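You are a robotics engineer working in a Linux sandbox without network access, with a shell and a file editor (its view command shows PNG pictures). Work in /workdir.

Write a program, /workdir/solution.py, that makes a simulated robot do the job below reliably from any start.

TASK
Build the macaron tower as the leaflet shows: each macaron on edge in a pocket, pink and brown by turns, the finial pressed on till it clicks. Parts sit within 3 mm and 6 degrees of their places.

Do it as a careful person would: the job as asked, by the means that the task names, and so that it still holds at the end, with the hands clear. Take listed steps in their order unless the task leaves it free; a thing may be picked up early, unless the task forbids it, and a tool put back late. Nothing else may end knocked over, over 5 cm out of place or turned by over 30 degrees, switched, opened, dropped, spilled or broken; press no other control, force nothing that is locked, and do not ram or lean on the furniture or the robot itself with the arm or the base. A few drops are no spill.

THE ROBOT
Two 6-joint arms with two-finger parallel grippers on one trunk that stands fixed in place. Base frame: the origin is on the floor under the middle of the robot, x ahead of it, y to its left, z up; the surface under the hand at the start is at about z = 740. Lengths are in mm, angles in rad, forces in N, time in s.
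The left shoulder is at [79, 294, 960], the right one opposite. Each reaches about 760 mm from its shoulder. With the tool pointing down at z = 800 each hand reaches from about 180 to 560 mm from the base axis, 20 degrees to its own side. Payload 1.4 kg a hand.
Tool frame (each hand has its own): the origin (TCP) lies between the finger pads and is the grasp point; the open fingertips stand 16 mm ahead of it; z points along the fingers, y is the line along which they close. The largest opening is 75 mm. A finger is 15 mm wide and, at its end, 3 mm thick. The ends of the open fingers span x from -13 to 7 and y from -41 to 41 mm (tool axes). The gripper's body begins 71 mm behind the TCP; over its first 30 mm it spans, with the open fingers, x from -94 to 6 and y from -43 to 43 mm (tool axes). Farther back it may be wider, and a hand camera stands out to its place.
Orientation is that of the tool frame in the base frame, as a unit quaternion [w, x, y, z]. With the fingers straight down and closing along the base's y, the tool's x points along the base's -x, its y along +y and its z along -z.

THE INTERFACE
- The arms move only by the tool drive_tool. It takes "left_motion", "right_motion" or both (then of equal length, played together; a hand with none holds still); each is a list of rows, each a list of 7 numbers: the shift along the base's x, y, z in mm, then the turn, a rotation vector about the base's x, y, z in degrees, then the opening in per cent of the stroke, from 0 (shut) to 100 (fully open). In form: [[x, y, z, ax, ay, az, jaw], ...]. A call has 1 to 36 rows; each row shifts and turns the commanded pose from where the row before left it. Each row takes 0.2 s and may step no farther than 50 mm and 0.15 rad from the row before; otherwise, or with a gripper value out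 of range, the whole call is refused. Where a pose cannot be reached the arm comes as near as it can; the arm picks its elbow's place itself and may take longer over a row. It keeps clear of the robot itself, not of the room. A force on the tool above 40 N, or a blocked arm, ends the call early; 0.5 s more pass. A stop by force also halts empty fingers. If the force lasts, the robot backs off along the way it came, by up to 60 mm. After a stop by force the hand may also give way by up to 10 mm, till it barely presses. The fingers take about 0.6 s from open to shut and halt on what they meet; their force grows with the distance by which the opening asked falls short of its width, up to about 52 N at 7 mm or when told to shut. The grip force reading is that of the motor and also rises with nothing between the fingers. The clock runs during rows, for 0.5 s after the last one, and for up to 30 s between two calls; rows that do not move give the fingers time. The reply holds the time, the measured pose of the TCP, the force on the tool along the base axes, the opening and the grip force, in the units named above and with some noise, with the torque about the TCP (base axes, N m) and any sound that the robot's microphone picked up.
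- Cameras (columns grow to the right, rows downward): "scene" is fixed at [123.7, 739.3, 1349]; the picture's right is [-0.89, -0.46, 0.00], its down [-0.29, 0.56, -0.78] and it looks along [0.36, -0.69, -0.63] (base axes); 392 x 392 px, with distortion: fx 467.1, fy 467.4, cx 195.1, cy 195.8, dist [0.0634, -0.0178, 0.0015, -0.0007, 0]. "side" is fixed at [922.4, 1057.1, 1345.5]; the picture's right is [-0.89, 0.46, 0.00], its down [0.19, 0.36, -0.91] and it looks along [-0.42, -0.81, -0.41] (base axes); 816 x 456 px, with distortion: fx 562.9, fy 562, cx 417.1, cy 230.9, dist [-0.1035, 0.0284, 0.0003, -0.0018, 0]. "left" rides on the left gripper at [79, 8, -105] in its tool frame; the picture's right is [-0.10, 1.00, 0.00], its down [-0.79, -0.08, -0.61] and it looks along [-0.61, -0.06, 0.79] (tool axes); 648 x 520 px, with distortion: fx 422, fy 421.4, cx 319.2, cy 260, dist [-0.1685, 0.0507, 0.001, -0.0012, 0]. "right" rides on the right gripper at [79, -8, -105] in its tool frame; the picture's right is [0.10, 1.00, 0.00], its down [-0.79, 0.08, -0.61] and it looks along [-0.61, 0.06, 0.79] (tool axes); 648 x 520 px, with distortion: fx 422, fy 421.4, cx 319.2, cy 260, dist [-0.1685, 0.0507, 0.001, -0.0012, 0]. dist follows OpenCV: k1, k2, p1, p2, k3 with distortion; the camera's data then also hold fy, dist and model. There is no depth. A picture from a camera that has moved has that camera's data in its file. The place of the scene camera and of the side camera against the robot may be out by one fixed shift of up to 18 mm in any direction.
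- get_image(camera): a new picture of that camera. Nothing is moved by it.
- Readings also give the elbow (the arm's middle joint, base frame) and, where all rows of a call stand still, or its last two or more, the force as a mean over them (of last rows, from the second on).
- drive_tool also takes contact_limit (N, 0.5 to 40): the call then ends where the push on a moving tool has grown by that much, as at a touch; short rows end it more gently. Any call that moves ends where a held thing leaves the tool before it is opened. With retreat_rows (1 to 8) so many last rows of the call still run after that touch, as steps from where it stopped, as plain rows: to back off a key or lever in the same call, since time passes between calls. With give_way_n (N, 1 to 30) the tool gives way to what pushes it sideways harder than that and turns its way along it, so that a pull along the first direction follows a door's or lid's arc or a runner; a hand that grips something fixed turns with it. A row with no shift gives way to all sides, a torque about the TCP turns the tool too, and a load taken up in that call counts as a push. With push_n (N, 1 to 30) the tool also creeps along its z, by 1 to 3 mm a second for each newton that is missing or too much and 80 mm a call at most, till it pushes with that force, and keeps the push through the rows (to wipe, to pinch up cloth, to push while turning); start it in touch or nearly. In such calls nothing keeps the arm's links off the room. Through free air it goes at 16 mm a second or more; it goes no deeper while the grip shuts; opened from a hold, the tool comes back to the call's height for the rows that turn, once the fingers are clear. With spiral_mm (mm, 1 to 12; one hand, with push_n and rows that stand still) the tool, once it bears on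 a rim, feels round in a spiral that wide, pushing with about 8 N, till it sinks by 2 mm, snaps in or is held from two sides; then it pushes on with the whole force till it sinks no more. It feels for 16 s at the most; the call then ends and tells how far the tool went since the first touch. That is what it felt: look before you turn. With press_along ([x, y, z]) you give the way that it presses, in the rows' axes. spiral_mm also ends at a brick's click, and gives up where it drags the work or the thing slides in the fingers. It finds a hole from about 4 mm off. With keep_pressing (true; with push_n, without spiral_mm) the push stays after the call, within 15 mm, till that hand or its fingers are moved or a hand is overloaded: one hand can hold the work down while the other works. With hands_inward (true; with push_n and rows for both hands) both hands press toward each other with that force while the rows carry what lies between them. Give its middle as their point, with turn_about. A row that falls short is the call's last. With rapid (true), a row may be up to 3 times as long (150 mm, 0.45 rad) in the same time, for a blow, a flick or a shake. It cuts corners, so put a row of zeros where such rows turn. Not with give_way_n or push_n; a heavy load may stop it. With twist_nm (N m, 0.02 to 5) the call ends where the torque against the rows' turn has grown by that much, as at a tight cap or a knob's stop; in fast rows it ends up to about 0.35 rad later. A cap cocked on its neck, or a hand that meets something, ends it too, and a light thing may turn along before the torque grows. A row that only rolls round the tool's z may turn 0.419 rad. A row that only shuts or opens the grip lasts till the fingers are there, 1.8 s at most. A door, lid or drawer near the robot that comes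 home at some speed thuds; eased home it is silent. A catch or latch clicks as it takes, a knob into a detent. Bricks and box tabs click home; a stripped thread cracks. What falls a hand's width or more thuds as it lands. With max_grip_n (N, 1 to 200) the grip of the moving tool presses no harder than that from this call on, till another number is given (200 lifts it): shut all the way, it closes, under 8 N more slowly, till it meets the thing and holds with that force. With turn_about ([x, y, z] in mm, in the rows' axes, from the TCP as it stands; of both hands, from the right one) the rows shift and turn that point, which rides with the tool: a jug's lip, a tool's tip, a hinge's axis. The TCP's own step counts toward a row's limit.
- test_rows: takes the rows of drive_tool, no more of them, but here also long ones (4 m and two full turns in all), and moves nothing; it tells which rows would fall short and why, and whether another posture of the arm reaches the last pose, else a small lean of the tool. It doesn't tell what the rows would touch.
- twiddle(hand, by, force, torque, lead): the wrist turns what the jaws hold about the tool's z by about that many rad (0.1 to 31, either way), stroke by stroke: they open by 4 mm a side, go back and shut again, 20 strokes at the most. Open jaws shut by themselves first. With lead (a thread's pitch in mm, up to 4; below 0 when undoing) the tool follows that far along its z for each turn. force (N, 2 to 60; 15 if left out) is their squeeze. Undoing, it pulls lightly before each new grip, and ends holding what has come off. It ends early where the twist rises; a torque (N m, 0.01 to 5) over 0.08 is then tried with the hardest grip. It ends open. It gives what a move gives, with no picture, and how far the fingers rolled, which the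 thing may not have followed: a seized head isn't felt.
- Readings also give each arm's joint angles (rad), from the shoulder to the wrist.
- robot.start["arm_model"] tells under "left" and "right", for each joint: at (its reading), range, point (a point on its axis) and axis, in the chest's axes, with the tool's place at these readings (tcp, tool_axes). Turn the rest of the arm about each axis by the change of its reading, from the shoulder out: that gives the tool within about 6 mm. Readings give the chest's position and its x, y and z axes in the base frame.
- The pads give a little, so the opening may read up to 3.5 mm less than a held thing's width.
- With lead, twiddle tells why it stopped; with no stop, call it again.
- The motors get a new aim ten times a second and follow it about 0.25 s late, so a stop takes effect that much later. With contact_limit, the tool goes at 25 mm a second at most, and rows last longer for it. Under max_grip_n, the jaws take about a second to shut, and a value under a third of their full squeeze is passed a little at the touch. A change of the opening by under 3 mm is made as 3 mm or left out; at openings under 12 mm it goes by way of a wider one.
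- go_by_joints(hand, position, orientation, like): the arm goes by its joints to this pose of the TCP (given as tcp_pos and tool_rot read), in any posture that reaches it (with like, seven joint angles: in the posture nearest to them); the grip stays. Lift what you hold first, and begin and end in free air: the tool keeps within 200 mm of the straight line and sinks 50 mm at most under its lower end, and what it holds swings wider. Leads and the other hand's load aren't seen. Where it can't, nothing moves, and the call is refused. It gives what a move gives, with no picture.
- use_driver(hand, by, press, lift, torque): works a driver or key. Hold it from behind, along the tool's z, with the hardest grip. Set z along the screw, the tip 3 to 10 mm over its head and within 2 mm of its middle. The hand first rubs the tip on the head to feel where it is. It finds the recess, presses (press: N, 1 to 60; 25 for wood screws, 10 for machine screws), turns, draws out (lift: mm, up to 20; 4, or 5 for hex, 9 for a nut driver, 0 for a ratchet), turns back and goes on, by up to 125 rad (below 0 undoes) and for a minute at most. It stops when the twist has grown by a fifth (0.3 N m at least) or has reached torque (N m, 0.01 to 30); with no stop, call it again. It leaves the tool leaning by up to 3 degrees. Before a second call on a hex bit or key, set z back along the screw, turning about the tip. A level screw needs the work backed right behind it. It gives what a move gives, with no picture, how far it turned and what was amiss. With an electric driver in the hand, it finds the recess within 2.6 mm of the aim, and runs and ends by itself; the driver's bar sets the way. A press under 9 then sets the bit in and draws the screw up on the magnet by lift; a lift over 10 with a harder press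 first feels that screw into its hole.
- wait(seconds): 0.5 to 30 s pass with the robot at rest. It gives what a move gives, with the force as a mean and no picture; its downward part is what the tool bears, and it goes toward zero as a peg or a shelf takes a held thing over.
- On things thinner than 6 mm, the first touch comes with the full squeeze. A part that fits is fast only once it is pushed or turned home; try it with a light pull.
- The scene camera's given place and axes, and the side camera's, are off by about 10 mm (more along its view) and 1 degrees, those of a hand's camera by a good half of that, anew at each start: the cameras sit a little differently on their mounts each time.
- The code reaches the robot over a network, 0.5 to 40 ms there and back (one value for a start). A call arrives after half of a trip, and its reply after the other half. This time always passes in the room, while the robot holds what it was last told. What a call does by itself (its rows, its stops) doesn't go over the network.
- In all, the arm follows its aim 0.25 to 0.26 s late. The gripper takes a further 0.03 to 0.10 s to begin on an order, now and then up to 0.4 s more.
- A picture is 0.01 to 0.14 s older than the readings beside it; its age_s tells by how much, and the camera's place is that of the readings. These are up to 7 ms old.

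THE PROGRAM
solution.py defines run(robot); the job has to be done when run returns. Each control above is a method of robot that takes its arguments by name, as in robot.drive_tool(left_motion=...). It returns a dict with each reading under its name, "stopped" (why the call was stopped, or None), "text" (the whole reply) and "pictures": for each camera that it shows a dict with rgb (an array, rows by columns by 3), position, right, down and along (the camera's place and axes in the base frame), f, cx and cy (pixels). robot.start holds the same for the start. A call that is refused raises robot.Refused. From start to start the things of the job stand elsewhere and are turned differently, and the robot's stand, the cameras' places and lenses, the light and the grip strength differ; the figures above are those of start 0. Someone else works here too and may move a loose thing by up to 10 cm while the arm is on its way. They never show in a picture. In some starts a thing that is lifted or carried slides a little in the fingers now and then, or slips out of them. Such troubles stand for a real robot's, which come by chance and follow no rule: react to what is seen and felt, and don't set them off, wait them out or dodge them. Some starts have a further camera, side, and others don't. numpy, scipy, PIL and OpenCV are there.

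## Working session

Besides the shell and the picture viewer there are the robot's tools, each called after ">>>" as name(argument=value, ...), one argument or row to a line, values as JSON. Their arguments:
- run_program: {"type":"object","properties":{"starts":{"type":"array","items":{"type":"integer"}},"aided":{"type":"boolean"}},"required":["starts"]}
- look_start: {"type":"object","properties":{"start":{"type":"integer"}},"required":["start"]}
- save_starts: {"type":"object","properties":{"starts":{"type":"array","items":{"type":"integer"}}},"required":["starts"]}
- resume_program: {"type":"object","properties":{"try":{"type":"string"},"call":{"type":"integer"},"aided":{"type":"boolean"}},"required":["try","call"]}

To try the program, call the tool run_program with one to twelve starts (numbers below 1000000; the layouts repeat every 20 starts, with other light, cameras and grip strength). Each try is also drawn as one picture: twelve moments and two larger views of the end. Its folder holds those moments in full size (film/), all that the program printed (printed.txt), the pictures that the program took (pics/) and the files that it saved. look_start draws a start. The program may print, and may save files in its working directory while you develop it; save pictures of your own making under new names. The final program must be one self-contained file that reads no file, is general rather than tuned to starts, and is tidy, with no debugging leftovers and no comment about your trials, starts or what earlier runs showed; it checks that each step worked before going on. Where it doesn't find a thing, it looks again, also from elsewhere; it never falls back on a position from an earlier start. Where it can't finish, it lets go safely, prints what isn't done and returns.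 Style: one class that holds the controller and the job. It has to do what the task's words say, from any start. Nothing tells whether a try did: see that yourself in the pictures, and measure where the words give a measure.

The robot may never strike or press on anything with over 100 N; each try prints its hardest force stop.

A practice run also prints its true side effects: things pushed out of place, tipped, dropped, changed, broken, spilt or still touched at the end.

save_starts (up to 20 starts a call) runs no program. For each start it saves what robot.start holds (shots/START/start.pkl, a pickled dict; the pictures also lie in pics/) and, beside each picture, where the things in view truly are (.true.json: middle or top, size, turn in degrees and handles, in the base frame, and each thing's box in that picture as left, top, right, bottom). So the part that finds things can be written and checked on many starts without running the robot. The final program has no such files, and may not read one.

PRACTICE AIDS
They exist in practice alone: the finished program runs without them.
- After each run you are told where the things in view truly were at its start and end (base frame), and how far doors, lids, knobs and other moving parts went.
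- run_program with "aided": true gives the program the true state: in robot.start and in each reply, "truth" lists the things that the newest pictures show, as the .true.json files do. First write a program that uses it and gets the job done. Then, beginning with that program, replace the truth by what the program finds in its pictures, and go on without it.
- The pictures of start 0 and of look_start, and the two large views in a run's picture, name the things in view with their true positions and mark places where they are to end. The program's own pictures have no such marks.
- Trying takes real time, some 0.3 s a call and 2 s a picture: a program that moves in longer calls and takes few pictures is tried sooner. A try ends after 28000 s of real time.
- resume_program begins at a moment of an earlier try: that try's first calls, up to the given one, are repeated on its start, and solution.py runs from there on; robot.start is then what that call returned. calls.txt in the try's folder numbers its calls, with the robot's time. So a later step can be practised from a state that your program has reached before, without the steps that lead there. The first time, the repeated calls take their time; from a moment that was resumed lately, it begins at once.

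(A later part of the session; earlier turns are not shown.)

```bash
cd /workdir && cat src/40_see* src/45_outline*
```

```text
    # ---------------------------------------------------------------- pictures

    def look(self, arm):
        """A new picture from the hand's camera; its pose also gives the most exact joint angles."""
        picture = self.robot.get_image(camera=arm.name)["pictures"][arm.name]
        arm.q = self.solve(arm, self.camera_pose(picture) @ inv(arm.mount))
        return self.make_view(arm, picture)

    @staticmethod
    def optics(picture):
        return dict(focal=np.array([picture["f"], picture.get("fy", picture["f"])]), shape=picture["rgb"].shape[:2],
                    centre=np.array([picture["cx"], picture["cy"]]), lens=np.array(picture.get("dist", np.zeros(5)), float))

    def make_view(self, arm, picture):
        rgb = blur(picture["rgb"].astype(np.float32), 0.7)
        coarse = np.log(rgb[::4, ::4].reshape(-1, 3) + 4)
        cast = coarse - coarse.mean(1, keepdims=True)
        plain = (np.abs(cast).max(1) < 0.16) & (coarse.mean(1) > np.percentile(coarse.mean(1), 40)) & (coarse.max(1) < 5.5)
        red, green, blue = np.moveaxis(rgb * np.exp(-np.median(cast[plain], axis=0)).astype(np.float32), 2, 0)
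        grey = (red + green + blue) / 3
        return SimpleNamespace(**vars(self.foresee(arm, self.hand_at(arm), arm.width)), q=arm.q.copy(), masks={}, shades={},
                               grey=grey, light=np.log(grey + 8),
                               tint=np.dstack([(red - green) * 0.7071, (red + green - 2 * blue) * 0.4082]))

    def foresee(self, arm, hand, width):
        """Where the camera is at this pose of the hand, and which of its pixels the gripper leaves free."""
        view = record(arm=arm, width=width, pose=arm.eye, **arm.optics)
        hidden = np.zeros(view.shape, np.uint8)
        hidden[int(0.8 * len(hidden)):] = 1
        for finger in np.split(self.project(view, self.finger_points(width, np.linspace(16, -46, 14))), 2):
            pixels = finger.reshape(14, -1, 2).round().astype(np.int32)
            for slab in zip(pixels, pixels[1:]):
                cv2.fillConvexPoly(hidden, cv2.convexHull(np.vstack(slab)), 1)
        view.free = (1 - cv2.dilate(hidden, np.ones((9, 9), np.uint8))).astype(np.float32)
        view.free[:4] = view.free[:, :4] = view.free[:, -4:] = 0
        view.pose = hand @ arm.eye
        return view

    def renew(self, view):
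        """The same picture, placed by the latest calibration."""
        vars(view).update(vars(self.foresee(view.arm, self.hand_at(view.arm, view.q), view.width)), masks={})
        return view

    @staticmethod
    def from_hand(view):
        """The same picture, with the hand's frame in place of the room's."""
        return SimpleNamespace(**{**vars(view), "pose": view.arm.eye})

    @staticmethod
    def project(view, points):
        seen = (points - view.pose[:3, 3]) @ view.pose[:3, :3]
        flat = np.clip(seen[..., :2] / np.maximum(seen[..., 2:], 1), -3, 3)
        k1, k2, p1, p2, k3 = view.lens
        x, y, r = flat[..., 0], flat[..., 1], (flat ** 2).sum(-1)
        radial = 1 + r * (k1 + r * (k2 + r * k3))
        bent = [x * radial + 2 * p1 * x * y + p2 * (r + 2 * x * x), y * radial + p1 * (r + 2 * y * y) + 2 * p2 * x * y]
        return np.stack(bent, -1) * view.focal + view.centre

    @staticmethod
    def point_at(view, pixel, height):
        """Where the ray through a pixel is at this height."""
        matrix = np.c_[np.diag(view.focal), view.centre].tolist() + [[0, 0, 1]]
        flat = cv2.undistortPoints(np.array([[pixel]], float), np.array(matrix), view.lens).ravel()
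        ray = view.pose[:3, :3] @ np.r_[flat, 1]
        return view.pose[:3, 3] + ray * (height - view.pose[2, 3]) / min(ray[2], -0.05)

    def shade(self, view, colour):
        """How much of this colour each pixel has, from 0 for greys and other hues to about 1."""
        if colour not in view.shades:
            hue = self.HUES[colour]
            along, across = (view.tint @ np.float32([np.cos(a), np.sin(a)]) for a in (hue, hue + np.pi / 2))
            strength = np.maximum(along - 1.5 * np.maximum(np.abs(blur(across, 1)) - 0.15 * along, 0), 0)
            view.shades[colour] = strength / (np.maximum(cv2.dilate(strength, np.ones((7, 7))), 0.25 * blur(view.grey, 3)) + 1)
        return view.shades[colour]

    def mask(self, view, colour):
        """The pixels of this colour."""
        if colour not in view.masks:
            a, b = np.moveaxis(blur(view.tint, 0.8), 2, 0)
            strong = np.hypot(a, b) > 0.17 * (view.grey + 8) + 1.5
            view.masks[colour] = strong & (np.abs(wrap(np.arctan2(b, a) - self.HUES[colour])) < 14 * DEG) & (view.free > 0)
        return view.masks[colour]

    def blobs(self, view, colour, height):
        """Pixel, place at this height and seen area in square mm of each patch of this colour."""
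        scale = view.focal[0] / max(view.pose[2, 3] - height, 100)
        brush = cv2.getStructuringElement(cv2.MORPH_ELLIPSE, (2 * int(2.5 * scale) + 1,) * 2)
        whole = cv2.morphologyEx(self.mask(view, colour).astype(np.uint8), cv2.MORPH_CLOSE, brush)
        _, _, stats, pixels = cv2.connectedComponentsWithStats(whole)
        for count, pixel in zip(stats[1:, cv2.CC_STAT_AREA], pixels[1:]):
            if count >= 25:
                place = self.point_at(view, pixel, height)
                yield pixel, place, count * (norm(place - view.pose[:3, 3]) / view.focal[0]) ** 2

    # ---------------------------------------------------------------- fitting shapes to pictures

    def snap(self, view, image, edges, reach, strong, ridge=0.0):
        """Finds each edge in the image within reach pixels: a rise toward its bright side, or a bright ridge."""
        points, along, bright = edges
        pixels = self.project(view, points)
        normals = unit(self.project(view, points + 0.2 * along) - pixels) @ [[0, 1], [-1, 0]]
        spread = ((self.project(view, points + 0.2 * bright) - pixels) * normals).sum(1) / 0.2
        normals *= np.sign(spread)[:, None]
        half = np.maximum(np.abs(spread) * ridge, 2)[:, None] if ridge else 0.9
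        steps = np.arange(-np.ceil(2 * reach) - 1, np.ceil(2 * reach) + 2) / 2
        sideways = normals @ [[0, 1.5], [-1.5, 0]]
        low, middle, high = (sum(sample(image, (pixels + side * sideways)[:, None] + (steps + out * half)[..., None]
                                        * normals[:, None]) for side in (-1, 0, 1)) / 3 for out in (-1, 0, 1))
        if image.ndim == 3:
            contrast = unit(high[:, -3:].sum(1) - low[:, :3].sum(1))[:, None]
            low, high = (low * contrast).sum(2), (high * contrast).sum(2)
        rise = middle - np.maximum(low, high) + (2 * middle - low - high) / 4 if ridge else high - low
        before, here, after = rise[:, :-2], rise[:, 1:-1], rise[:, 2:]
        merit = np.where((here > before) & (here >= after), np.minimum(here, 3 * strong), 0)
        merit *= 1 - 0.6 * (steps[1:-1] / steps[-1]) ** 2
        best = np.arange(len(points)), merit.argmax(1)
        bend = np.minimum(before[best] - 2 * here[best] + after[best], -1e-9)
        offsets = steps[1:-1][best[1]] + np.clip((before[best] - after[best]) / bend / 4, -0.5, 0.5)
        weights = np.where(merit[best] > strong / 5, np.minimum(here[best] / strong, 1), 0)
        return record(view=view, points=points, pixels=pixels + offsets[:, None] * normals, normals=normals,
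                               weights=weights)

    def adjust(self, pose, matches, expected, doubt, tolerance):
        """Moves the pose so that its edges meet the matches; gives it with its support and its information."""
        own = [apply(inv(pose), match.points) for match in matches]
        weights = np.concatenate([match.weights for match in matches])

        def misses(at):
            return np.concatenate([((self.project(match.view, apply(at, points)) - match.pixels) * match.normals).sum(1)
                                   for match, points in zip(matches, own)])

        miss = misses(pose)
        slopes = np.stack([(misses(moved(pose, step)) - miss) * 1e4 for step in np.eye(6) * 1e-4], 1)
        for _ in range(3):
            trust = weights / (tolerance * (1 + (miss / tolerance) ** 2)) ** 2
            information = slopes.T @ (slopes * trust[:, None])
            pull = gap(pose, expected) / doubt ** 2 - slopes.T @ (trust * miss)
            pose = moved(pose, np.linalg.solve(information + np.diag(doubt ** -2.0), pull))
            miss = misses(pose)
        return pose, (weights * (np.abs(miss) < max(tolerance, 1.2))).sum(), information

    def pocket_edges(self, tier, lines):
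        """Points, directions and bright sides of lines on top of the pockets' walls: (inset, side) each."""
        half = np.array(self.POCKET)
        edges = []
        for (inset, side), sign, (across, along, count) in itertools.product(lines, (-1, 1), ((X, Y, 7), (Y, X, 4))):
            for at in np.linspace(-1, 1, count) * (half @ along[:2] - 3.5):
                place = tier.ring * X + self.WALL_TOP * Z + sign * (half @ across[:2] + inset) * across + at * along
                edges.append((place, along, sign * side * across))
        return np.concatenate([apply(turn, edges) for turn in spins(tier.pitch)]).transpose(1, 0, 2)

    def make_part(self, colour, pose=None):
        """A macaron of this colour or, if it is gold, the finial with its ball at the upper end."""
        if colour == "gold":
            end = self.FINIAL / 2
            return record(name="finial", colour=colour, pose=pose, grip=15, twins=spins(2 * self.NOTCH), solids=[post(self.KNOB, -end, end)],
                          parts=[post(self.KNOB, -end, self.KNOB - end), ball(self.KNOB, end - self.KNOB)])
        shell = [(19.3, 2.0), (20.3, 2.7), (20.6, 3.6)]
        shell += [(20.6 * np.cos(a) ** 0.75, 5.2 + 6.1 * np.sin(a) ** 0.75) for a in np.linspace(0, 1.45, 8)]
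        return record(name=colour + " macaron", colour=colour, pose=pose, grip=3,
                      twins=np.vstack([spins(self.NOTCH), frame(np.pi * X) @ spins(self.NOTCH)]),
                      solids=[post(self.RADIUS, -self.THICK / 2, self.THICK / 2)],
                      parts=[solid(*shell), solid(*[(r, -z) for r, z in reversed(shell)]), post(19.2, -2, 2)])

    def make_tier(self, name):
        tier = record(name=name, pose=None, colour=None, grip=60, **self.TIERS[name])
        tier.parts = [post(tier.rim, -tier.base, 0), post(self.COLUMN, 0, self.COLUMN_TOP), post(6, 0, self.PEG_TOP)]
        tier.solids = tier.parts + [post(tier.rim, 0, self.WALL_TOP)]
        tier.twins, tier.pitch = spins(tier.notch), 2 * np.pi / tier.pockets
        tier.ridges = self.pocket_edges(tier, [(self.WALL / 2, 1)])
        out = np.array([(np.cos(a), np.sin(a), 0) for a in np.arange(0, 2 * np.pi, 7 / tier.rim)])
        tier.edges = np.hstack([self.pocket_edges(tier, [(0, 1), (self.WALL, -1)]), [out * tier.rim, np.cross(Z, out), -out]])
        return tier

    @staticmethod
    def distance(points, things, bodies="solids"):
        """How far each point is, at the least, from these things; below zero inside them."""
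        nearest = np.full(points.shape[:-1], 999.0)
        for thing in things:
            own = apply(inv(thing.pose), points)
            flat = np.stack([np.hypot(own[..., 0], own[..., 1]), own[..., 2]], -1)
            for body in getattr(thing, bodies):
                nearest = np.minimum(nearest, (flat @ body.normals.T - body.offsets).max(-1))
        return nearest

    def in_sight(self, view, points, others, margin=1.5):
        """Which of the points neither the gripper nor one of these things hides."""
        rays = points[:, None] + unit(view.pose[:3, 3] - points)[:, None] * np.arange(4, 124, 3.5)[:, None]
        free = sample(view.free, self.project(view, points)) > 0.99
        near = [thing for thing in others if self.distance(points[::4], [thing], "parts").min() < 120]
        free[free] = self.distance(rays[free], near, "parts").min(1) > margin
        return free

    def fit_tier(self, tier, view, start, doubt, reach, others=(), riders=()):
        """The tier's pose near start: by its empty pockets' walls and the macarons on it, then by its sharp edges."""
        pose, doubt = start, np.array(doubt, float)
        others = [*others, record(pose=start, parts=tier.parts[1:])]
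        scale = view.focal[0] / norm(start[:3, 3] - view.pose[:3, 3])
        empty = self.distance(apply(tier.pose if riders else start, tier.ridges[0]), riders) > 4

        def visible(edges, hiders):
            return edges[:, self.in_sight(view, apply(pose, edges[0]), hiders)] if edges.size else edges

        walls = [(view.light, visible(tier.ridges[:, empty], others), 0.08, 0.9 * self.WALL)]
        for rider in riders:
            edges = self.carried(inv(start), self.outline(view, rider, start @ inv(tier.pose) @ rider.pose))
            walls.append((self.shade(view, rider.colour), visible(edges[:, ::3], [o for o in others if o is not rider]), 0.1, 0))
        share, support, information = 0.0, 0.0, np.zeros((6, 6))
        for far in [far for far in (9, 6, 4, 2.5) if far <= reach] + [1.1, 0.9]:
            others[-1].pose = pose
            groups = walls if far > 2 else [(view.light, visible(tier.edges, others), 0.05, 0)]
            matches = [self.snap(view, image, self.carried(pose, edges), far * scale, strong, ridge)
                       for image, edges, strong, ridge in groups if edges.shape[1] > 3]
            if not matches:
                break
            pose, agreeing, information = self.adjust(pose, matches, start, doubt, max(0.3 * far * scale, 0.7))
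            if far > (5 if riders else 2):
                support, share = agreeing, agreeing / sum(len(match.points) for match in matches)
        return record(pose=pose, support=support, share=share, view=view, information=information,
                      good=share > (0.52 if riders else 0.62) and support > 22)

    @staticmethod
    def carried(pose, edges):
        """Edges, given in a body's frame, when the body is at this pose."""
        return np.array([apply(pose, edges[0]), edges[1] @ pose[:3, :3].T, edges[2] @ pose[:3, :3].T])

    def finger_points(self, width, levels):
        """Points on both fingers' cross sections at these levels along the tool."""
        far, thick = (np.interp(-levels, -self.FINGER[:, 0], column) for column in self.FINGER.T[1:])
        return np.array([(x, side * (width / 2 + y), z) for side in (-1, 1) for z, back, deep in zip(levels, far, thick)
                         for x in np.linspace(back, self.FINGER_SIDE, 5) for y in (0, deep)])

    def finger_edges(self, width):
        """The open fingers' outlines as the hand's camera sees them."""
        (tip, far, thin), (knee, back, thick), (root, _, thickest), _ = self.FINGER
        edges = []
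        for side in (-1, 1):
            near, inner = self.FINGER_SIDE, side * width / 2
            corners = np.array([(near, inner + side * thickest, root), (near, inner + side * thick, knee),
                                (near, inner + side * thin, tip), (near, inner, tip), (far, inner, tip), (back, inner, knee)])
            for a, b, count, bright in zip(corners, corners[1:], (8, 10, 2, 4, 10), (side * Y, side * Y, Z, Z, -X)):
                edges += [(a + (b - a) * at, unit(b - a), bright) for at in np.linspace(0, 1, count + 2)[1:-1]]
        return np.array(edges).transpose(1, 0, 2)

    def find_fingers(self, arm, views):
        """Finds where the camera sits against the fingers, from pictures of the open hand."""
        view = self.from_hand(views[0])
        light = np.mean([view.light for view in views], axis=0)
        points, along, bright = edges = self.finger_edges(arm.width)
        normals, soft = self.snap(view, light, edges, 1, 0.1).normals, blur(light, 2)
        shifts = np.mgrid[-18:19:1.5, -18:19:1.5, -24:25:2].reshape(3, -1).T @ arm.eye[:3, :3].T
        pixels = self.project(view, points + shifts[:, None])
        rise = sample(soft, pixels + 2.5 * normals) - sample(soft, pixels - 2.5 * normals)
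        pose = shift(shifts[np.clip(rise, -0.3, 0.3).sum(1).argmax()])
        grey = np.mean([view.grey / view.grey.mean() for view in views], axis=0)
        for reach in (6, 4, 3, 2):
            match = self.snap(view, grey, (apply(pose, points), along, bright), reach, 0.08)
            pose, support, _ = self.adjust(pose, [match], np.eye(4), np.repeat([8, 0.01], 3), reach / 3)
        if support < len(points) / 3:
            raise RuntimeError(f"the {arm.name} camera doesn't show its fingers")
        arm.eye = inv(pose) @ arm.eye
        return support

    def outline(self, view, thing, pose):
        """Points, directions and inner sides along the thing's outline, as it would be seen at this pose."""
        hulls, edges = [], []
        spacing = self.SPACING * view.focal[0] / norm(pose[:3, 3] - view.pose[:3, 3])
        for body in thing.parts:
            skin = apply(pose, body.skin)
            pixels = self.project(view, skin).astype(np.float32)
            order = cv2.convexHull(pixels, returnPoints=False).ravel()
            ring = np.r_[order, order[0]]
            lengths = np.r_[0, np.cumsum(norm(np.diff(pixels[ring], axis=0), axis=1))] + 1e-6 * np.arange(len(ring))
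            marks = np.linspace(0, lengths[-1], int(min(lengths[-1] / spacing, 150)) + 3, endpoint=False)
            before, points, after = (np.array([np.interp((marks + step) % lengths[-1], lengths, axis) for axis in skin[ring].T]).T
                                     for step in (-1, 0, 1))
            hulls.append(pixels[order])
            edges.append(np.array([points, unit(after - before), unit(points.mean(0) - points)]))
        for k, edge in enumerate(edges):
            pixels = self.project(view, edge[0]).tolist()
            edges[k] = edge[:, [all(cv2.pointPolygonTest(hull, at, True) < -1.5 for hull in hulls[:k] + hulls[k + 1:]) for at in pixels]]
        return np.hstack(edges)

    def fit_outline(self, thing, view, start, doubt, reach, others=()):
        """The pose near start at which the thing's outline meets the edge of its colour, and then the sharp edge there."""
        pose, doubt, shade = start, np.array(doubt, float), self.shade(view, thing.colour)
        scale, sharp = view.focal[0] / norm(start[:3, 3] - view.pose[:3, 3]), np.dstack([view.tint, 0.6 * view.grey]) / 35
        support = share = inside = 0.0
        for far in [far for far in (9, 6, 4, 2.5) if far <= reach] + [1.2, 0.8]:
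            edges = self.outline(view, thing, pose)
            edges = edges[:, self.in_sight(view, edges[0], others)] if edges.size else edges
            if edges.shape[1] < 6:
                break
            match = self.snap(view, shade if far > 2 else sharp, edges, far * scale, 0.1)
            inside = (sample(shade, self.project(view, edges[0] + 5 * edges[2])) > 0.3).mean()
            pose, support, _ = self.adjust(pose, [match], start, doubt, max(0.3 * far * scale, 0.7))
            share = support / len(match.points)
        return record(pose=pose, support=support, share=share, good=share > 0.65 and support > 22 and inside > 0.5)
```

```bash
cd /workdir && cat src/50_find* src/60_calib*
```

```text
    # ---------------------------------------------------------------- finding things

    def watch(self, arm, thing, far=230.0, roll=0.0, lean=-0.1, height=60.0):
        """Takes a picture from about that far off the thing, near this roll and lean; None where the arm can't."""
        self.park(self.other(arm))
        point, others = thing.pose[:3, 3], [other for other in self.things if other is not thing]
        sight, points = arm.eye[:3, :3] @ unit(np.array([0, -0.2, 1])), self.hand_points(arm, arm.width)
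        options = itertools.product(np.arange(-0.6, 0.9, 0.1), np.arange(0, 200, 35), np.arange(-1.8, 1.9, 0.3))
        for tip, more, turn in sorted(options, key=lambda o: (o[0] / 0.2) ** 2 + (o[1] / 70) ** 2 + 4 * abs(o[2] - roll)):
            hand = pointing(point, self.azimuth(arm, point) + turn, lean + tip) @ shift(-arm.eye[:3, 3] - (far + more) * sight)
            q = self.readings_for(arm, hand)
            ray = point + unit(apply(hand, arm.eye[:3, 3]) - point) * np.arange(40, far, 8)[:, None]
            if (self.slack(arm, q) > 0.08 and hand[2, 3] > self.table + height and self.clearance(arm, [q], points)[0] > 25
                    and self.distance(ray, others, "parts").min() > 8):
                self.travel(arm, hand)
                return self.look(arm)
        return None

    def hiders(self, thing, view):
        """All else that may hide a thing in this picture."""
        held = view.arm.held and record(pose=view.pose @ inv(view.arm.eye) @ view.arm.grasp, parts=view.arm.held.parts)
        return [other for other in self.things + [held] if other and other is not thing and other not in self.room]

    def riders(self, tier):
        """The macarons that stand on a tier."""
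        return [part for part in self.tower if part.colour in tier.colours]

    def refit(self, thing, view, doubt=(8, 8, 6, 0.02, 0.02, 0.1)):
        """Brings a thing's pose up to date from a picture, if it is about where it was."""
        others = self.hiders(thing, view)
        if thing.colour:
            for aside in (0 * X, 8 * X, -8 * X, 8 * Y, -8 * Y):
                fit = self.fit_outline(thing, view, shift(aside) @ thing.pose, doubt, 9, others)
                if fit.good:
                    break
        else:
            fit = self.fit_tier(thing, view, thing.pose, doubt, 9, others, self.riders(thing))
        self.log("refit", thing.name, int(fit.support), fit.share, gap(thing.pose, fit.pose) * np.repeat([1, 1 / DEG], 3))
        if fit.good:
            self.set_pose(thing, fit.pose)
        return fit.good

    def set_pose(self, thing, pose):
        """Notes a thing's new pose; the tower moves as one."""
        change = pose @ inv(thing.pose)
        for member in self.tower if thing in self.tower else [thing]:
            member.pose = change @ member.pose

    def confirm(self, thing, view):
        """Brings a thing's pose up to date from a picture; that it has left its place is an error."""
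        if view and self.refit(thing, view):
            return
        before = thing.pose
        if not view or thing.colour or not self.respot(thing, view):
            self.lose(thing)
        if thing in self.missing or norm(gap(before, thing.pose) * np.repeat([1, 80], 3)) > 18:
            raise RuntimeError(f"the {thing.name} isn't where it was")

    def lose(self, thing):
        """Notes that a thing has to be looked for."""
        self.missing.append(thing)
        if thing.colour:
            self.parts = [part for part in self.parts if part is not thing]
            self.tower = [member for member in self.tower if member is not thing]

    def refit_held(self, arm, view):
        """Finds how the thing sits in the hand, where it may have slid; false if the picture doesn't tell."""
        fitter = self.fit_outline if arm.held.colour else self.fit_tier
        for slid in (0 * Z, 10 * Z, 10 * X, -10 * X):
            fit = fitter(arm.held, self.from_hand(view), shift(slid) @ arm.grasp, (6, 0.7, 6, 0.03, 0.1, 0.06), 9)
            self.log("held", arm.held.name, int(fit.support), fit.share, gap(arm.grasp, fit.pose) * np.repeat([1, 1 / DEG], 3), arm.width)
            if fit.good:
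                arm.grasp = fit.pose
                return True
        return False

    def spot_tiers(self, view, tiers, rough=False):
        """Fits these tiers around the gold pegs in a picture; rough allows for an arm that isn't calibrated."""
        ridges = blur(np.clip(view.light - blur(view.light, 4), -0.1, 0.1), 1.2) * view.free
        doubt = (25, 25, 25, 0.08, 0.08, 0.2) if rough else (8, 8, 5, 0.02, 0.02, 0.2)
        middle = (self.COLUMN_TOP + self.PEG_TOP) / 2
        heights = [(tier.pose[2, 3] if tier in self.tower else self.table + tier.base) + middle for tier in tiers]
        for pixel, _, area in self.blobs(view, "gold", np.mean(heights)):
            if not 50 < area < 400:
                continue
            fits = []
            for tier, height in zip(tiers, heights):
                tries = self.random.normal(size=(1500 if rough else 500, 4)) * [0.4 * doubt[2], *[0.6 * doubt[3]] * 2, 9]
                peg = self.point_at(view, pixel, height)
                ray = unit(peg - view.pose[:3, 3])
                poses = np.array([frame((a, b, 0), peg + ray * far) @ frame(yaw * Z, -middle * Z) for far, a, b, yaw in tries])
                walls = tier.ridges[0, ::2] @ poses[:, :3, :3].transpose(0, 2, 1) + poses[:, None, :3, 3]
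                scores = sample(ridges, self.project(view, walls)).sum(1)
                fits += [(tier, self.fit_tier(tier, view, poses[best], doubt, 6)) for best in np.argsort(-scores)[:3]]
            tier, best = max(fits, key=lambda pair: pair[1].support * pair[1].share ** 2)
            self.log("spot", tier.name, int(best.support), best.share, best.pose[:3, 3]) if not rough else 0
            if best.share > (0.4 if self.riders(tier) else 0.75) and best.support > 30:
                yield tier, best

    def respot(self, tier, view):
        """Looks for a tier all over a picture; the macarons on the tower tell which of its pockets is which."""
        def likeness(pose):
            self.set_pose(tier, pose)
            shares = [self.filled(part, view) for part in self.tower if part.colour and tier in self.tower]
            return sum(share - 0.5 for share in shares if share is not None) - norm(gap(before, pose)[3:])

        before = tier.pose
        for _, fit in self.spot_tiers(view, [tier]):
            self.set_pose(tier, max(fit.pose @ spins(tier.pitch), key=likeness))
            if self.refit(tier, view):
                return True
            self.set_pose(tier, before)
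        return False

    def fit_patch(self, colour, view, pixel):
        """The best fit of a part to a patch of its colour: upright, on its side or else tipped, on the table or on a tier."""
        part, fits = self.make_part(colour), []
        levels = [self.table + 1] + [tier.pose[2, 3] + 4 for tier in self.tiers
                                     if norm((self.point_at(view, pixel, tier.pose[2, 3] + 20) - tier.pose[:3, 3])[:2]) < tier.rim]
        for tilt, yaws in ((0, 1), (90 * DEG, 12 if colour == "gold" else 6), (50 * DEG, 12)):
            for level, k in itertools.product(levels, range(yaws)):
                turn = frame(k * 30 * DEG * Z) @ frame(tilt * Y)
                start = shift(self.point_at(view, pixel, level - self.heights(part, turn).min())) @ turn
                fits.append(self.fit_outline(part, view, start, (8, 8, 3, 0.1, 0.1, 0.3), 6, self.tower))
            best = max(fits, key=lambda fit: fit.support * fit.share)
            part.pose, part.merit = best.pose, best.good * best.support * best.share ** 2
            if tilt and (not self.tower or best.good and best.share > 0.85):
                break
        return part

    @staticmethod
    def heights(thing, pose):
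        """How high the points of a thing's surface are at this pose."""
        return np.concatenate([apply(pose, body.skin)[:, 2] for body in thing.parts])

    def filled(self, part, view):
        """How much of the part has its colour in a picture; None if the picture doesn't show its place."""
        points = apply(part.pose, np.mgrid[-7:8:7, -7:8:7, -9:10:6].reshape(3, -1).T)
        seen = self.in_sight(view, points, [o for o in self.hiders(part, view) if o not in self.parts or o in self.tower], 3)
        if seen.mean() < 0.5 or norm(points[0] - view.pose[:3, 3]) > 560:
            return None
        return sample(self.mask(view, part.colour) * np.float32(1), self.project(view, points[seen])).mean()

    def spot_parts(self, views):
        """The loose macarons and the finial that these pictures agree on, the surest first."""
        patches = [(norm(place - view.pose[:3, 3]), view, pixel, place, colour) for view in views for colour in self.COUNTS
                   for pixel, place, area in self.blobs(view, colour, self.table + 18) if 400 < area < 2100 + 100 * len(self.tower)]
        tried, found = [], []
        for far, view, pixel, place, colour in sorted(patches, key=lambda patch: patch[0]):
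            merits = [part.merit for part in tried if part.colour == colour and norm((part.pose[:3, 3] - place)[:2]) < 25]
            if far < 560 and len(merits) < 4 and max(merits, default=0) < 80:
                tried.append(self.fit_patch(colour, view, pixel))
                self.log("patch", colour, int(far), tried[-1].pose[:3, 3], tried[-1].pose[:3, 2], tried[-1].merit, self.filled(tried[-1], view)) if len(views) == 1 and tried[-1].merit else 0
                tried[-1].merit *= (self.filled(tried[-1], view) or 0) > 0.45
        for part in sorted(tried, key=lambda part: -part.merit):
            shares = [share for share in (self.filled(part, view) for view in views) if share is not None]
            taken = any(norm(gap(other.pose, part.pose)[:3]) < 28 for other in found + self.tower if other.colour)
            if part.merit > 50 and not taken and np.median(shares) > 0.35:
                found.append(part)
        return found

    def restock(self, view):
        """Replaces what is known of the loose parts by what a picture shows of them."""
        found = [part for part in self.spot_parts([view]) if cv2.pointPolygonTest(self.area, part.pose[:2, 3], True) > -150]
        for part in [part for part in self.parts if part not in self.tower]:
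            share = self.filled(part, view)
            if share is not None and share < 0.05 or any(norm(gap(part.pose, new.pose)[:3]) < 24 for new in found):
                self.parts.remove(part)
        self.parts += found
        self.fence()

    def lookouts(self, thing):
        """Pictures of the place where a thing was, from several sides, and then of the whole table."""
        near = self.nearest_arm(thing.pose[:3, 3])
        for arm, roll in ((near, 0), (near, 1.3), (self.other(near), 0), (near, -1.3)):
            yield self.watch(arm, thing, 290, roll, height=100)
        for aside, arm in itertools.product((0, 1), (near, self.other(near))):
            yield from self.sweep(arm, aside)

    def search(self, thing):
        """Looks for a tier, or for as many parts of a colour as the job needs; tells whether it found them."""
        for view in filter(None, self.lookouts(thing)):
            if not thing.colour and self.respot(thing, view):
                return True
            self.restock(view)
            if thing.colour and len(self.of_colour(thing.colour)) >= self.COUNTS[thing.colour]:
                return True
        return False

    def of_colour(self, colour):
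        return [part for part in self.parts if part.colour == colour]

    # ---------------------------------------------------------------- calibration

    def note_sighting(self, tier, fit):
        """Keeps a tier's pose as the camera saw it, to calibrate the arm by."""
        spread = inv(fit.information + np.eye(6) * 1e-3) + np.diag(np.repeat([1.0, 0.005], 3) ** 2)
        self.sightings.append(record(tier=tier, arm=fit.view.arm, q=fit.view.q, pose=inv(fit.view.pose) @ fit.pose,
                                              weights=np.linalg.cholesky(inv(spread)).T))

    def calibrate(self):
        """Finds the arms' errors and the tiers' places that explain all sightings of the tiers on the table."""
        tiers = list({id(sighting.tier): sighting.tier for sighting in self.sightings}.values())
        usual = np.r_[np.zeros(6), 0.002, 0.002, 0.01, 0.01, np.zeros(6)]
        doubt = np.r_[0.025, 0.04, 0.05, 0.07, 0.04, 0.05, 0.003, 0.003, 0.012, 0.015, [2] * 3, [0.008] * 3]

        def unpack(values):
            table, places = 740 + values[32], values[33:].reshape(-1, 3)
            poses = {id(tier): frame(yaw * Z, (x, y, table + tier.base)) for tier, (x, y, yaw) in zip(tiers, places)}
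            return dict(left=values[:16], right=values[16:32]), table, poses

        def misses(values, softness):
            errors, _, poses = unpack(values)
            rows = [(values[:32] - np.tile(usual, 2)) / np.tile(doubt, 2), values[32:33] / 1.5]
            for arm in self.arms:
                for hand in (self.above(arm, -0.3, 230, 230), self.above(arm, -0.3, 400, 30)):
                    rows.append(gap(hand, self.hand_at(arm, self.solve(arm, hand), errors[arm.name]))[:3] / 4)
            for seen in self.sightings:
                pose = self.hand_at(seen.arm, seen.q, errors[seen.arm.name]) @ seen.arm.eye @ seen.pose
                miss = seen.weights @ gap(spun_like(pose, poses[id(seen.tier)], seen.tier.pitch), poses[id(seen.tier)])
                rows.append(miss / (1 + miss @ miss / 60) ** softness)
            return np.concatenate(rows)

        values = np.r_[self.left.errors, self.right.errors, self.table - 740,
                       np.ravel([(*tier.pose[:2, 3], heading(tier.pose[:, 0])) for tier in tiers])]
        for softness in (0.25, 0.5):
            values = least_squares(misses, values, x_scale="jac", max_nfev=15, ftol=1e-3, args=(softness,)).x
        errors, self.table, poses = unpack(values)
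        for arm in self.arms:
            arm.errors = errors[arm.name]
        for tier in tiers:
            tier.pose = poses[id(tier)]
        return norm(misses(values, 0)[45:].reshape(-1, 6), axis=1)

    def sweep(self, arm, aside=0.0):
        """Pictures from above that cover the table on this arm's side; the hand keeps within the robot's width."""
        self.park(self.other(arm))
        points = self.hand_points(arm, arm.width)
        for yaw, reach, lean, roll in ((-0.1, 175, -0.05, 0), (-0.15, 270, 0, 1.3), (-0.1, 380, 0.1, 0.55),
                                       (-0.6, 370, 0.15, 0), (-0.75, 220, -0.12, 0), (-0.2, 230, 0, -1.7)):
            hand = self.above(arm, yaw - 0.2 * aside, reach + 30 * aside, 240 - 40 * aside, lean, roll + 0.3 * aside)
            if self.clearance(arm, [self.readings_for(arm, hand)], points)[0] > 25:
                self.travel(arm, hand, jaw=0)
                yield self.look(arm)

    def survey(self):
        """Finds all things, and calibrates both arms on the tiers."""
        views, self.sightings, self.parts, self.trays = [], [], [], []
        for aside in (0, 1):
            for view in itertools.chain(self.sweep(self.left, aside), self.sweep(self.right, aside)):
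                views.append(view)
                for tier, fit in self.spot_tiers(view, self.tiers, rough=True):
                    tier.pose = fit.pose
                    self.note_sighting(tier, fit)
            if all(tier.pose is not None for tier in self.tiers):
                break
        else:
            raise RuntimeError("not all tiers were found")
        self.log("cal", self.calibrate())
        self.fence()
        for arm in reversed(self.arms):
            self.park(self.other(arm))
            self.drive(arm, [np.zeros(6)], jaw=self.STROKE)
            large, own = self.tiers[0], min(self.tiers[1:], key=lambda tier: norm(tier.pose[:3, 3] - arm.base))
            close = []
            for tier, roll, lean in ((own, 0, -0.3), (own, 1.2, 0.2), (large, 1.2, 0), (large, -1.2, 0.2), (own, -1.2, 0)):
                view = self.watch(arm, tier, 220, roll, lean, height=90)
                if not view:
                    continue
                close.append(view)
                if len(close) == 1:
                    self.find_fingers(arm, close + [self.make_view(arm, self.robot.start["pictures"][arm.name])])
                for _, fit in self.spot_tiers(self.renew(close[-1]), [tier], rough=True):
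                    self.log(arm.name, tier.name, int(fit.support), fit.share, gap(tier.pose, fit.pose))
                    if norm(gap(tier.pose, fit.pose)[:2]) > 20:
                        former, tier.pose = copy(tier), fit.pose
                        for seen in self.sightings:
                            seen.tier = former if seen.tier is tier else seen.tier
                        self.fence()
                    self.note_sighting(tier, fit)
            self.find_fingers(arm, close)
            views += close
        self.log("cal", self.calibrate())
        found = self.spot_parts([self.renew(view) for view in views])
        for colour, count in self.COUNTS.items():
            self.parts += [part for part in found if part.colour == colour][:count]
        for part in self.parts:
            if part.colour != "gold":
                self.trays.append(fixture("tray", np.r_[part.pose[:2, 3], self.table], post(26, 0, 13), post(48, 0, 4)))
                self.trays[-1].parts = ()
        self.fence()
        covered = [apply(tier.pose @ turn, (tier.rim - 25) * X)[:2] for tier in self.tiers[1:] for turn in spins(0.5)]
        self.area = cv2.convexHull(np.float32(covered + [thing.pose[:2, 3] for thing in self.tiers + self.parts]))
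        self.log("FOUND", len(self.parts), [t.pose[:3, 3] for t in self.tiers + self.of_colour("gold")], self.table)
        for colour, count in self.COUNTS.items():
            if len(self.of_colour(colour)) < count:
                near = (self.of_colour(colour) or self.tiers)[-1]
                self.lose(self.make_part(colour, near.pose))
        return True

    def fence(self):
        """Takes the room to end just beyond the things on the right, and to lean away behind the farthest one."""
        rounds = [(*thing.pose[:2, 3], thing.solids[0].size) for thing in self.tiers + self.parts]
        right, back = min(min(y - 100 for _, y, _ in rounds), -410), max(x + size + 15 for x, _, size in rounds)
        self.room = [barrier("wall", right * Y + self.table * Z, Y, [(0, 0), (0, 900)], [(60, 290), (60, 380)]),
                     barrier("leaflet", back * X + self.table * Z, -X, [(0, 0), (-220, 400)])]
```

```bash
cd /workdir && cat src/70_plan* src/75_handle*
```

```text
    # ---------------------------------------------------------------- planning grasps

    def grasps(self, thing, firm):
        """The ways to hold a thing: how much each is disliked, its pose in the hand, its width and the room around it."""
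        leans = np.arange(-24, 24) * self.NOTCH
        if thing in self.tiers:
            return [record(dislike=0, pose=frame(a * Y, (-3, 0, 2)) @ frame(spin * Z, -38 * Z), width=2 * self.COLUMN, play=9)
                    for a in leans[np.cos(leans) < -0.6] for spin in np.arange(0, thing.notch - 0.01, self.NOTCH)]
        if thing.colour == "gold":
            return self.finial_grasps(leans, firm)
        faces = record(dislike=0, pose=frame(np.pi / 2 * X, (-1, 0, 10)), width=self.THICK, play=5)
        return [faces] + [record(dislike=2, pose=frame(a * Y, (-1, 0, 10)), width=2 * self.RADIUS, play=4)
                          for a in leans[:24] - 3 * DEG]

    def finial_grasps(self, leans, firm):
        """Firm grasps are on the sleeve. Others pinch the ball, or span from it to the sleeve's lower rim."""
        stem, across = self.FINIAL - self.KNOB, 2 * self.KNOB
        ball_at, skew, span = shift(0, 0, self.FINIAL / 2 - stem), np.arctan2(stem, self.KNOB), np.hypot(stem, self.KNOB) + self.KNOB
        kinds = [(0, shift(0, 0, 8), across), (0.8, shift(0, 0, 11), across)]
        if not firm:
            kinds += [(0.5, ball_at, across)] + [(2, frame(0.35 * side * X) @ ball_at, across) for side in (-1, 1)]
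            kinds += [(3, frame(-side * skew * X, side * (span - across) / 2 * Y) @ ball_at, span) for side in (-1, 1)]
        return [record(dislike=dislike + shallow, pose=frame(a * Y, place) @ pose, width=width, play=7)
                for a in leans for shallow, place in ((0, (-2, 0, 7)), (0.7, (0.5, 0, 9))) for dislike, pose, width in kinds]

    def holds(self, arm, thing, pose, grasp, limit, push=0):
        """Cost, readings and pose of the hand for each way to have this grasp on the thing at this pose, best first.

        Under a push of so many N a leaning wrist gives way, most of all sideways.
        """
        steep = np.interp(push, (0, self.FEEL, self.PRESS), (1.15, 0.65, 0.45))
        hands = (pose if thing in self.tiers else levelled(pose)) @ thing.twins @ inv(grasp.pose)
        options = []
        for hand in hands[(np.abs(hands[:, 2, 1]) < 0.1) & (hands[:, 2, 2] < -np.cos(steep))]:
            lean, glance = np.arccos(-hand[2, 2] - 1e-9), np.arccos(-hand[2, :3] @ arm.eye[:3, 2])
            cost = (2.5 * lean / steep) ** 2 + max(glance / 0.35 - 2, 0) ** 2
            if cost > limit or norm(apply(hand, -230 * Z) - arm.base) > 620:
                continue
            q = self.readings_for(arm, hand)
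            high = self.readings_for(arm, shift(self.HOVER * Z) @ hand) if self.slack(arm, q) > 0.05 else q
            if self.slack(arm, high) > 0.05:
                strain = [(1.3 - q[2]) / 0.35, abs(q[5]) / 5, (abs(q[5]) - 1.7) / 0.3, (abs(high[3]) - 1.3) / 0.2,
                          (-arm.side * q[0] - 0.8) / 0.3, push * abs(q[4] - np.pi / 2) / 1.6]
                cost += (np.maximum(strain, 0) ** 2).sum() + sum(a is arm and norm(q - bad) < 0.25 for a, bad in self.shunned)
                options.append(record(cost=cost, postures=(q, high), hand=hand))
        return sorted(options, key=lambda option: option.cost)

    def free_hold(self, arm, thing, pose, opening, options):
        """The best of these holds at which the open hand touches nothing; one that sees the thing is better."""
        points, best = self.hand_points(arm, opening), None
        others = [other for other in self.things if other is not thing]
        sunk = self.table - self.heights(thing, pose).min()
        sunk *= sunk > -8
        for option in options:
            if best and best.cost < option.cost:
                break
            room = self.clearance(arm, option.postures, points, [thing], sunk)
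            if room[0] > 1.5 and room[1] > 6:
                eye = apply(shift(self.HOVER * Z) @ option.hand, arm.eye[:3, 3])
                option.blind = self.distance(np.linspace(pose[:3, 3], eye, 30)[4:], others, "parts").min() < 3
                option.cost += 4 * option.blind + max(0, 1 - room[0] / 4)
                best = option if not best or option.cost < best.cost else best
        return best

    def plan(self, things, goal, start=None, limit=30.0, push=0):
        """The best way for an arm to take one of these things to the goal in one grasp; None if none is under the limit."""
        ways, best = [], None
        for arm, grasp in itertools.product(self.arms, self.grasps(things[0], firm=push > 0)):
            puts = None
            for thing in things:
                pose = thing.pose if start is None else start
                takes = self.holds(arm, thing, pose, grasp, limit) if puts != [] else []
                puts = self.holds(arm, thing, goal, grasp, limit, push) if takes and puts is None else puts
                if takes and puts:
                    ways.append((grasp.dislike + takes[0].cost + puts[0].cost, arm, thing, pose, grasp, takes, puts))
        for least, arm, thing, pose, grasp, takes, puts in sorted(ways, key=lambda way: way[0]):
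            if least > limit:
                break
            put = self.free_hold(arm, thing, goal, grasp.width + 2 * self.EASE, [copy(option) for option in puts])
            take = put and self.free_hold(arm, thing, pose, grasp.width + 2 * grasp.play, takes)
            if take and grasp.dislike + take.cost + put.cost < limit:
                limit = grasp.dislike + take.cost + put.cost
                best = record(cost=limit, arm=arm, thing=thing, grasp=grasp, take=take, put=put, goal=goal)
        return best

    def free_spots(self, thing, room):
        """Places on the table, among the things that were found on it, that have this much room around them."""
        grid = np.mgrid[200:700:10, -500:500:10].reshape(2, -1).T.astype(float)
        spots = np.array([(*spot, self.table + 2) for spot in grid if cv2.pointPolygonTest(self.area, spot, False) > 0])
        others = [other for other in self.things if other is not thing and not (thing in self.tower and other in self.tower)]
        return spots[np.minimum(self.distance(spots, others), self.distance(spots + 20 * Z, others)) > room] - 2 * Z

    def rests(self, thing):
        """Poses in which the thing can be put down on the table, at a few handy spots away from its edges."""
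        spots, chosen = self.free_spots(thing, thing.solids[0].size + 25), []
        reach = np.array([norm(spots[:, :2] - arm.base[:2], axis=1) for arm in self.arms])
        inside = np.minimum([cv2.pointPolygonTest(self.area, spot[:2], True) for spot in spots], 70)
        for awkward in (np.abs(reach[0] - 400), np.abs(reach[1] - 400), reach.max(0)) * 2 if len(spots) else ():
            taken = np.array([norm(spots - spot, axis=1) < 70 for spot in chosen]).any(0)
            chosen.append(spots[(awkward - inside + 1e3 * taken).argmin()])
        as_it_is = heading(thing.pose[:, 2]) - self.azimuth(self.nearest_arm(thing.pose[:3, 3]), thing.pose[:3, 3])
        for spot in chosen:
            yaw = self.azimuth(self.nearest_arm(spot), spot)
            if thing in self.tiers:
                yield shift(spot + thing.base * Z)
            elif thing.colour == "gold":
                yield from (shift(spot + self.FINIAL / 2 * Z), *(lying(spot + self.KNOB * Z, yaw + a) for a in (0, np.pi, as_it_is)))
            else:
                yield from (shift(spot + self.THICK / 2 * Z), *(lying(spot + self.RADIUS * Z, yaw + a) for a in (0, np.pi / 2)))

    def stations(self, thing, goal, limit, push=0):
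        """The cost and the pose of each rest from which the thing can be taken to the goal, best first."""
        ways = [(self.plan([thing], goal, rest, limit, push), rest) for rest in self.rests(thing)]
        return sorted(((way.cost, rest) for way, rest in ways if way), key=lambda station: station[0])

    def detour(self, things, stations, limit):
        """The way to one of the stations that costs least with the way on from there; None if none is under the limit."""
        best = None
        for onward, rest in stations:
            way = self.plan(things, rest, limit=limit - onward)
            if way:
                best, limit = way, way.cost + onward
        return best

    def nearest_arm(self, point):
        return self.left if point[1] > 0 else self.right

    # ---------------------------------------------------------------- handling

    def take(self, way):
        """Looks at the thing from just above, goes down to it and shuts the fingers."""
        arm, thing, opening = way.arm, way.thing, way.grasp.width + 2 * way.grasp.play
        self.log("WAY", arm.name, thing.name, thing.pose[:3, 3], way.cost, way.grasp.width, way.take.postures[0], way.put.postures[0], way.take.blind, way.put.blind)
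        self.way = way
        self.park(self.other(arm))
        own = inv(thing.pose) @ way.take.hand
        if way.take.blind:
            self.confirm(thing, self.watch(arm, thing, 170))
        self.travel(arm, shift(self.HOVER * Z) @ thing.pose @ own, jaw=opening + 20)
        if not way.take.blind:
            self.confirm(thing, self.look(arm))
        self.approach(arm, thing.pose @ own, (28, 14, 5, 0), jaw=opening + 2)
        self.drive(arm, [np.zeros(6)] * 2, jaw=0, max_grip_n=thing.grip)
        self.log("took", thing.name, gap(thing.pose @ own, self.hand_at(arm)) * np.repeat([1, 1 / DEG], 3), arm.width, self.reply[arm.name + "_grasp_force"])
        arm.held, arm.origin = thing, self.hand_at(arm)
        arm.grasp = inv(arm.origin) @ thing.pose
        arm.grasp[1, 3] = way.grasp.pose[1, 3]
        if not -5 < arm.width - way.grasp.width < 3:
            self.let_go(arm)
            self.lose(thing)
            raise RuntimeError(f"the {arm.name} hand didn't get hold of the {thing.name}")

    def let_go(self, arm, play=EASE):
        """Opens the fingers a little and goes straight up, till they are well above the thing."""
        thing = arm.held
        self.set_pose(thing, self.hand_at(arm) @ arm.grasp)
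        arm.held, top = None, self.heights(thing, thing.pose).max()
        self.drive(arm, [np.zeros(6)], jaw=arm.width + 2 * play + 2)
        self.follow(arm, self.upward(arm, top + 45 - self.hand_at(arm)[2, 3]), pace=14, rest=0)

    def aim(self, way):
        """The pose of the hand, near the planned one, at which what it holds is at the goal."""
        held = way.put.hand @ way.arm.grasp
        goal = spun_like(way.goal, held, way.thing.notch) if way.thing in self.tiers else aligned(held, way.goal)
        return goal @ inv(way.arm.grasp)

    def steer(self, way, tier=None, first=True):
        """Mends the aim by a picture of the held thing and of the tier under it; a later look may be hidden by the hand."""
        view = self.look(way.arm)
        if tier:
            before = tier.pose
            (self.confirm if first else self.refit)(tier, view)
            way.goal, way.put.hand = (tier.pose @ inv(before) @ pose for pose in (way.goal, way.put.hand))
        if not self.refit_held(way.arm, view) and tier:
            raise RuntimeError(f"the {way.thing.name} isn't in the {way.arm.name} hand as it should be")
        return self.aim(way)

    def carry(self, way, aside=0.0):
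        """Takes the thing and brings it over its goal, or that far to the side of it."""
        self.take(way)
        self.travel(way.arm, shift(self.HOVER * Z) @ self.aim(way) @ shift(aside * Y), rise=30)

    def relocate(self, way):
        """Puts a thing down somewhere else on the table and looks how it has come to rest."""
        self.carry(way)
        self.approach(way.arm, self.steer(way), (20, 8, 4, 2.5))
        self.let_go(way.arm, 9)
        if not self.refit(way.thing, self.look(way.arm), (6, 6, 4, 0.1, 0.1, 0.1)):
            self.lose(way.thing)

    def route(self, things, goal, push=0):
        """The way that takes one of these things to the goal; None after one was only put where it is easier to get."""
        way = self.plan(things, goal, push=push)
        if way and way.cost < 9:
            return way
        stations = self.stations(things[0], goal, 12, push)
        step = self.detour(things, stations, way.cost - 2 if way else 18)
        if way and not step:
            return way
        for _, rest in stations[:4]:
            step = step or self.detour(things, self.stations(things[0], rest, 14), 45)
        step = step or self.detour(things, stations, 45)
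        step = step or self.detour(things, [(0, rest) for rest in self.rests(things[0]) if norm(gap(rest, things[0].pose)) > 40], 45)
        if not step:
            self.lose(things[0])
            raise RuntimeError(f"no hand can bring a {things[0].name} to its place")
        self.relocate(step)
        return None

    def empty_hand(self, arm):
        """Puts back what the hand holds, or notes that it has been dropped, and lifts the hand clear."""
        if arm.held:
            self.drive(arm, [np.zeros(6)] * 5)
        if arm.held and arm.width < 12:
            thing, arm.held = arm.held, None
            thing.pose = shift(*self.hand_at(arm)[:2, 3], self.table + 20)
            self.lose(thing)
        if arm.held:
            self.travel(arm, shift(self.HOVER * Z) @ arm.origin, rise=25)
            self.approach(arm, arm.origin, (20, 10, 5, 1))
            self.let_go(arm, 5)
        elif self.clearance(arm, [arm.q], self.hand_points(arm, arm.width), self.room + self.trunk)[0] < 8:
            self.follow(arm, self.upward(arm, self.HOVER), pace=14)

    def recover(self):
        """After a trouble: empties the hands and looks for what is missing."""
        for arm in self.arms:
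            self.empty_hand(arm)
        while self.missing:
            self.search(self.missing[-1])
            self.missing.pop()
```

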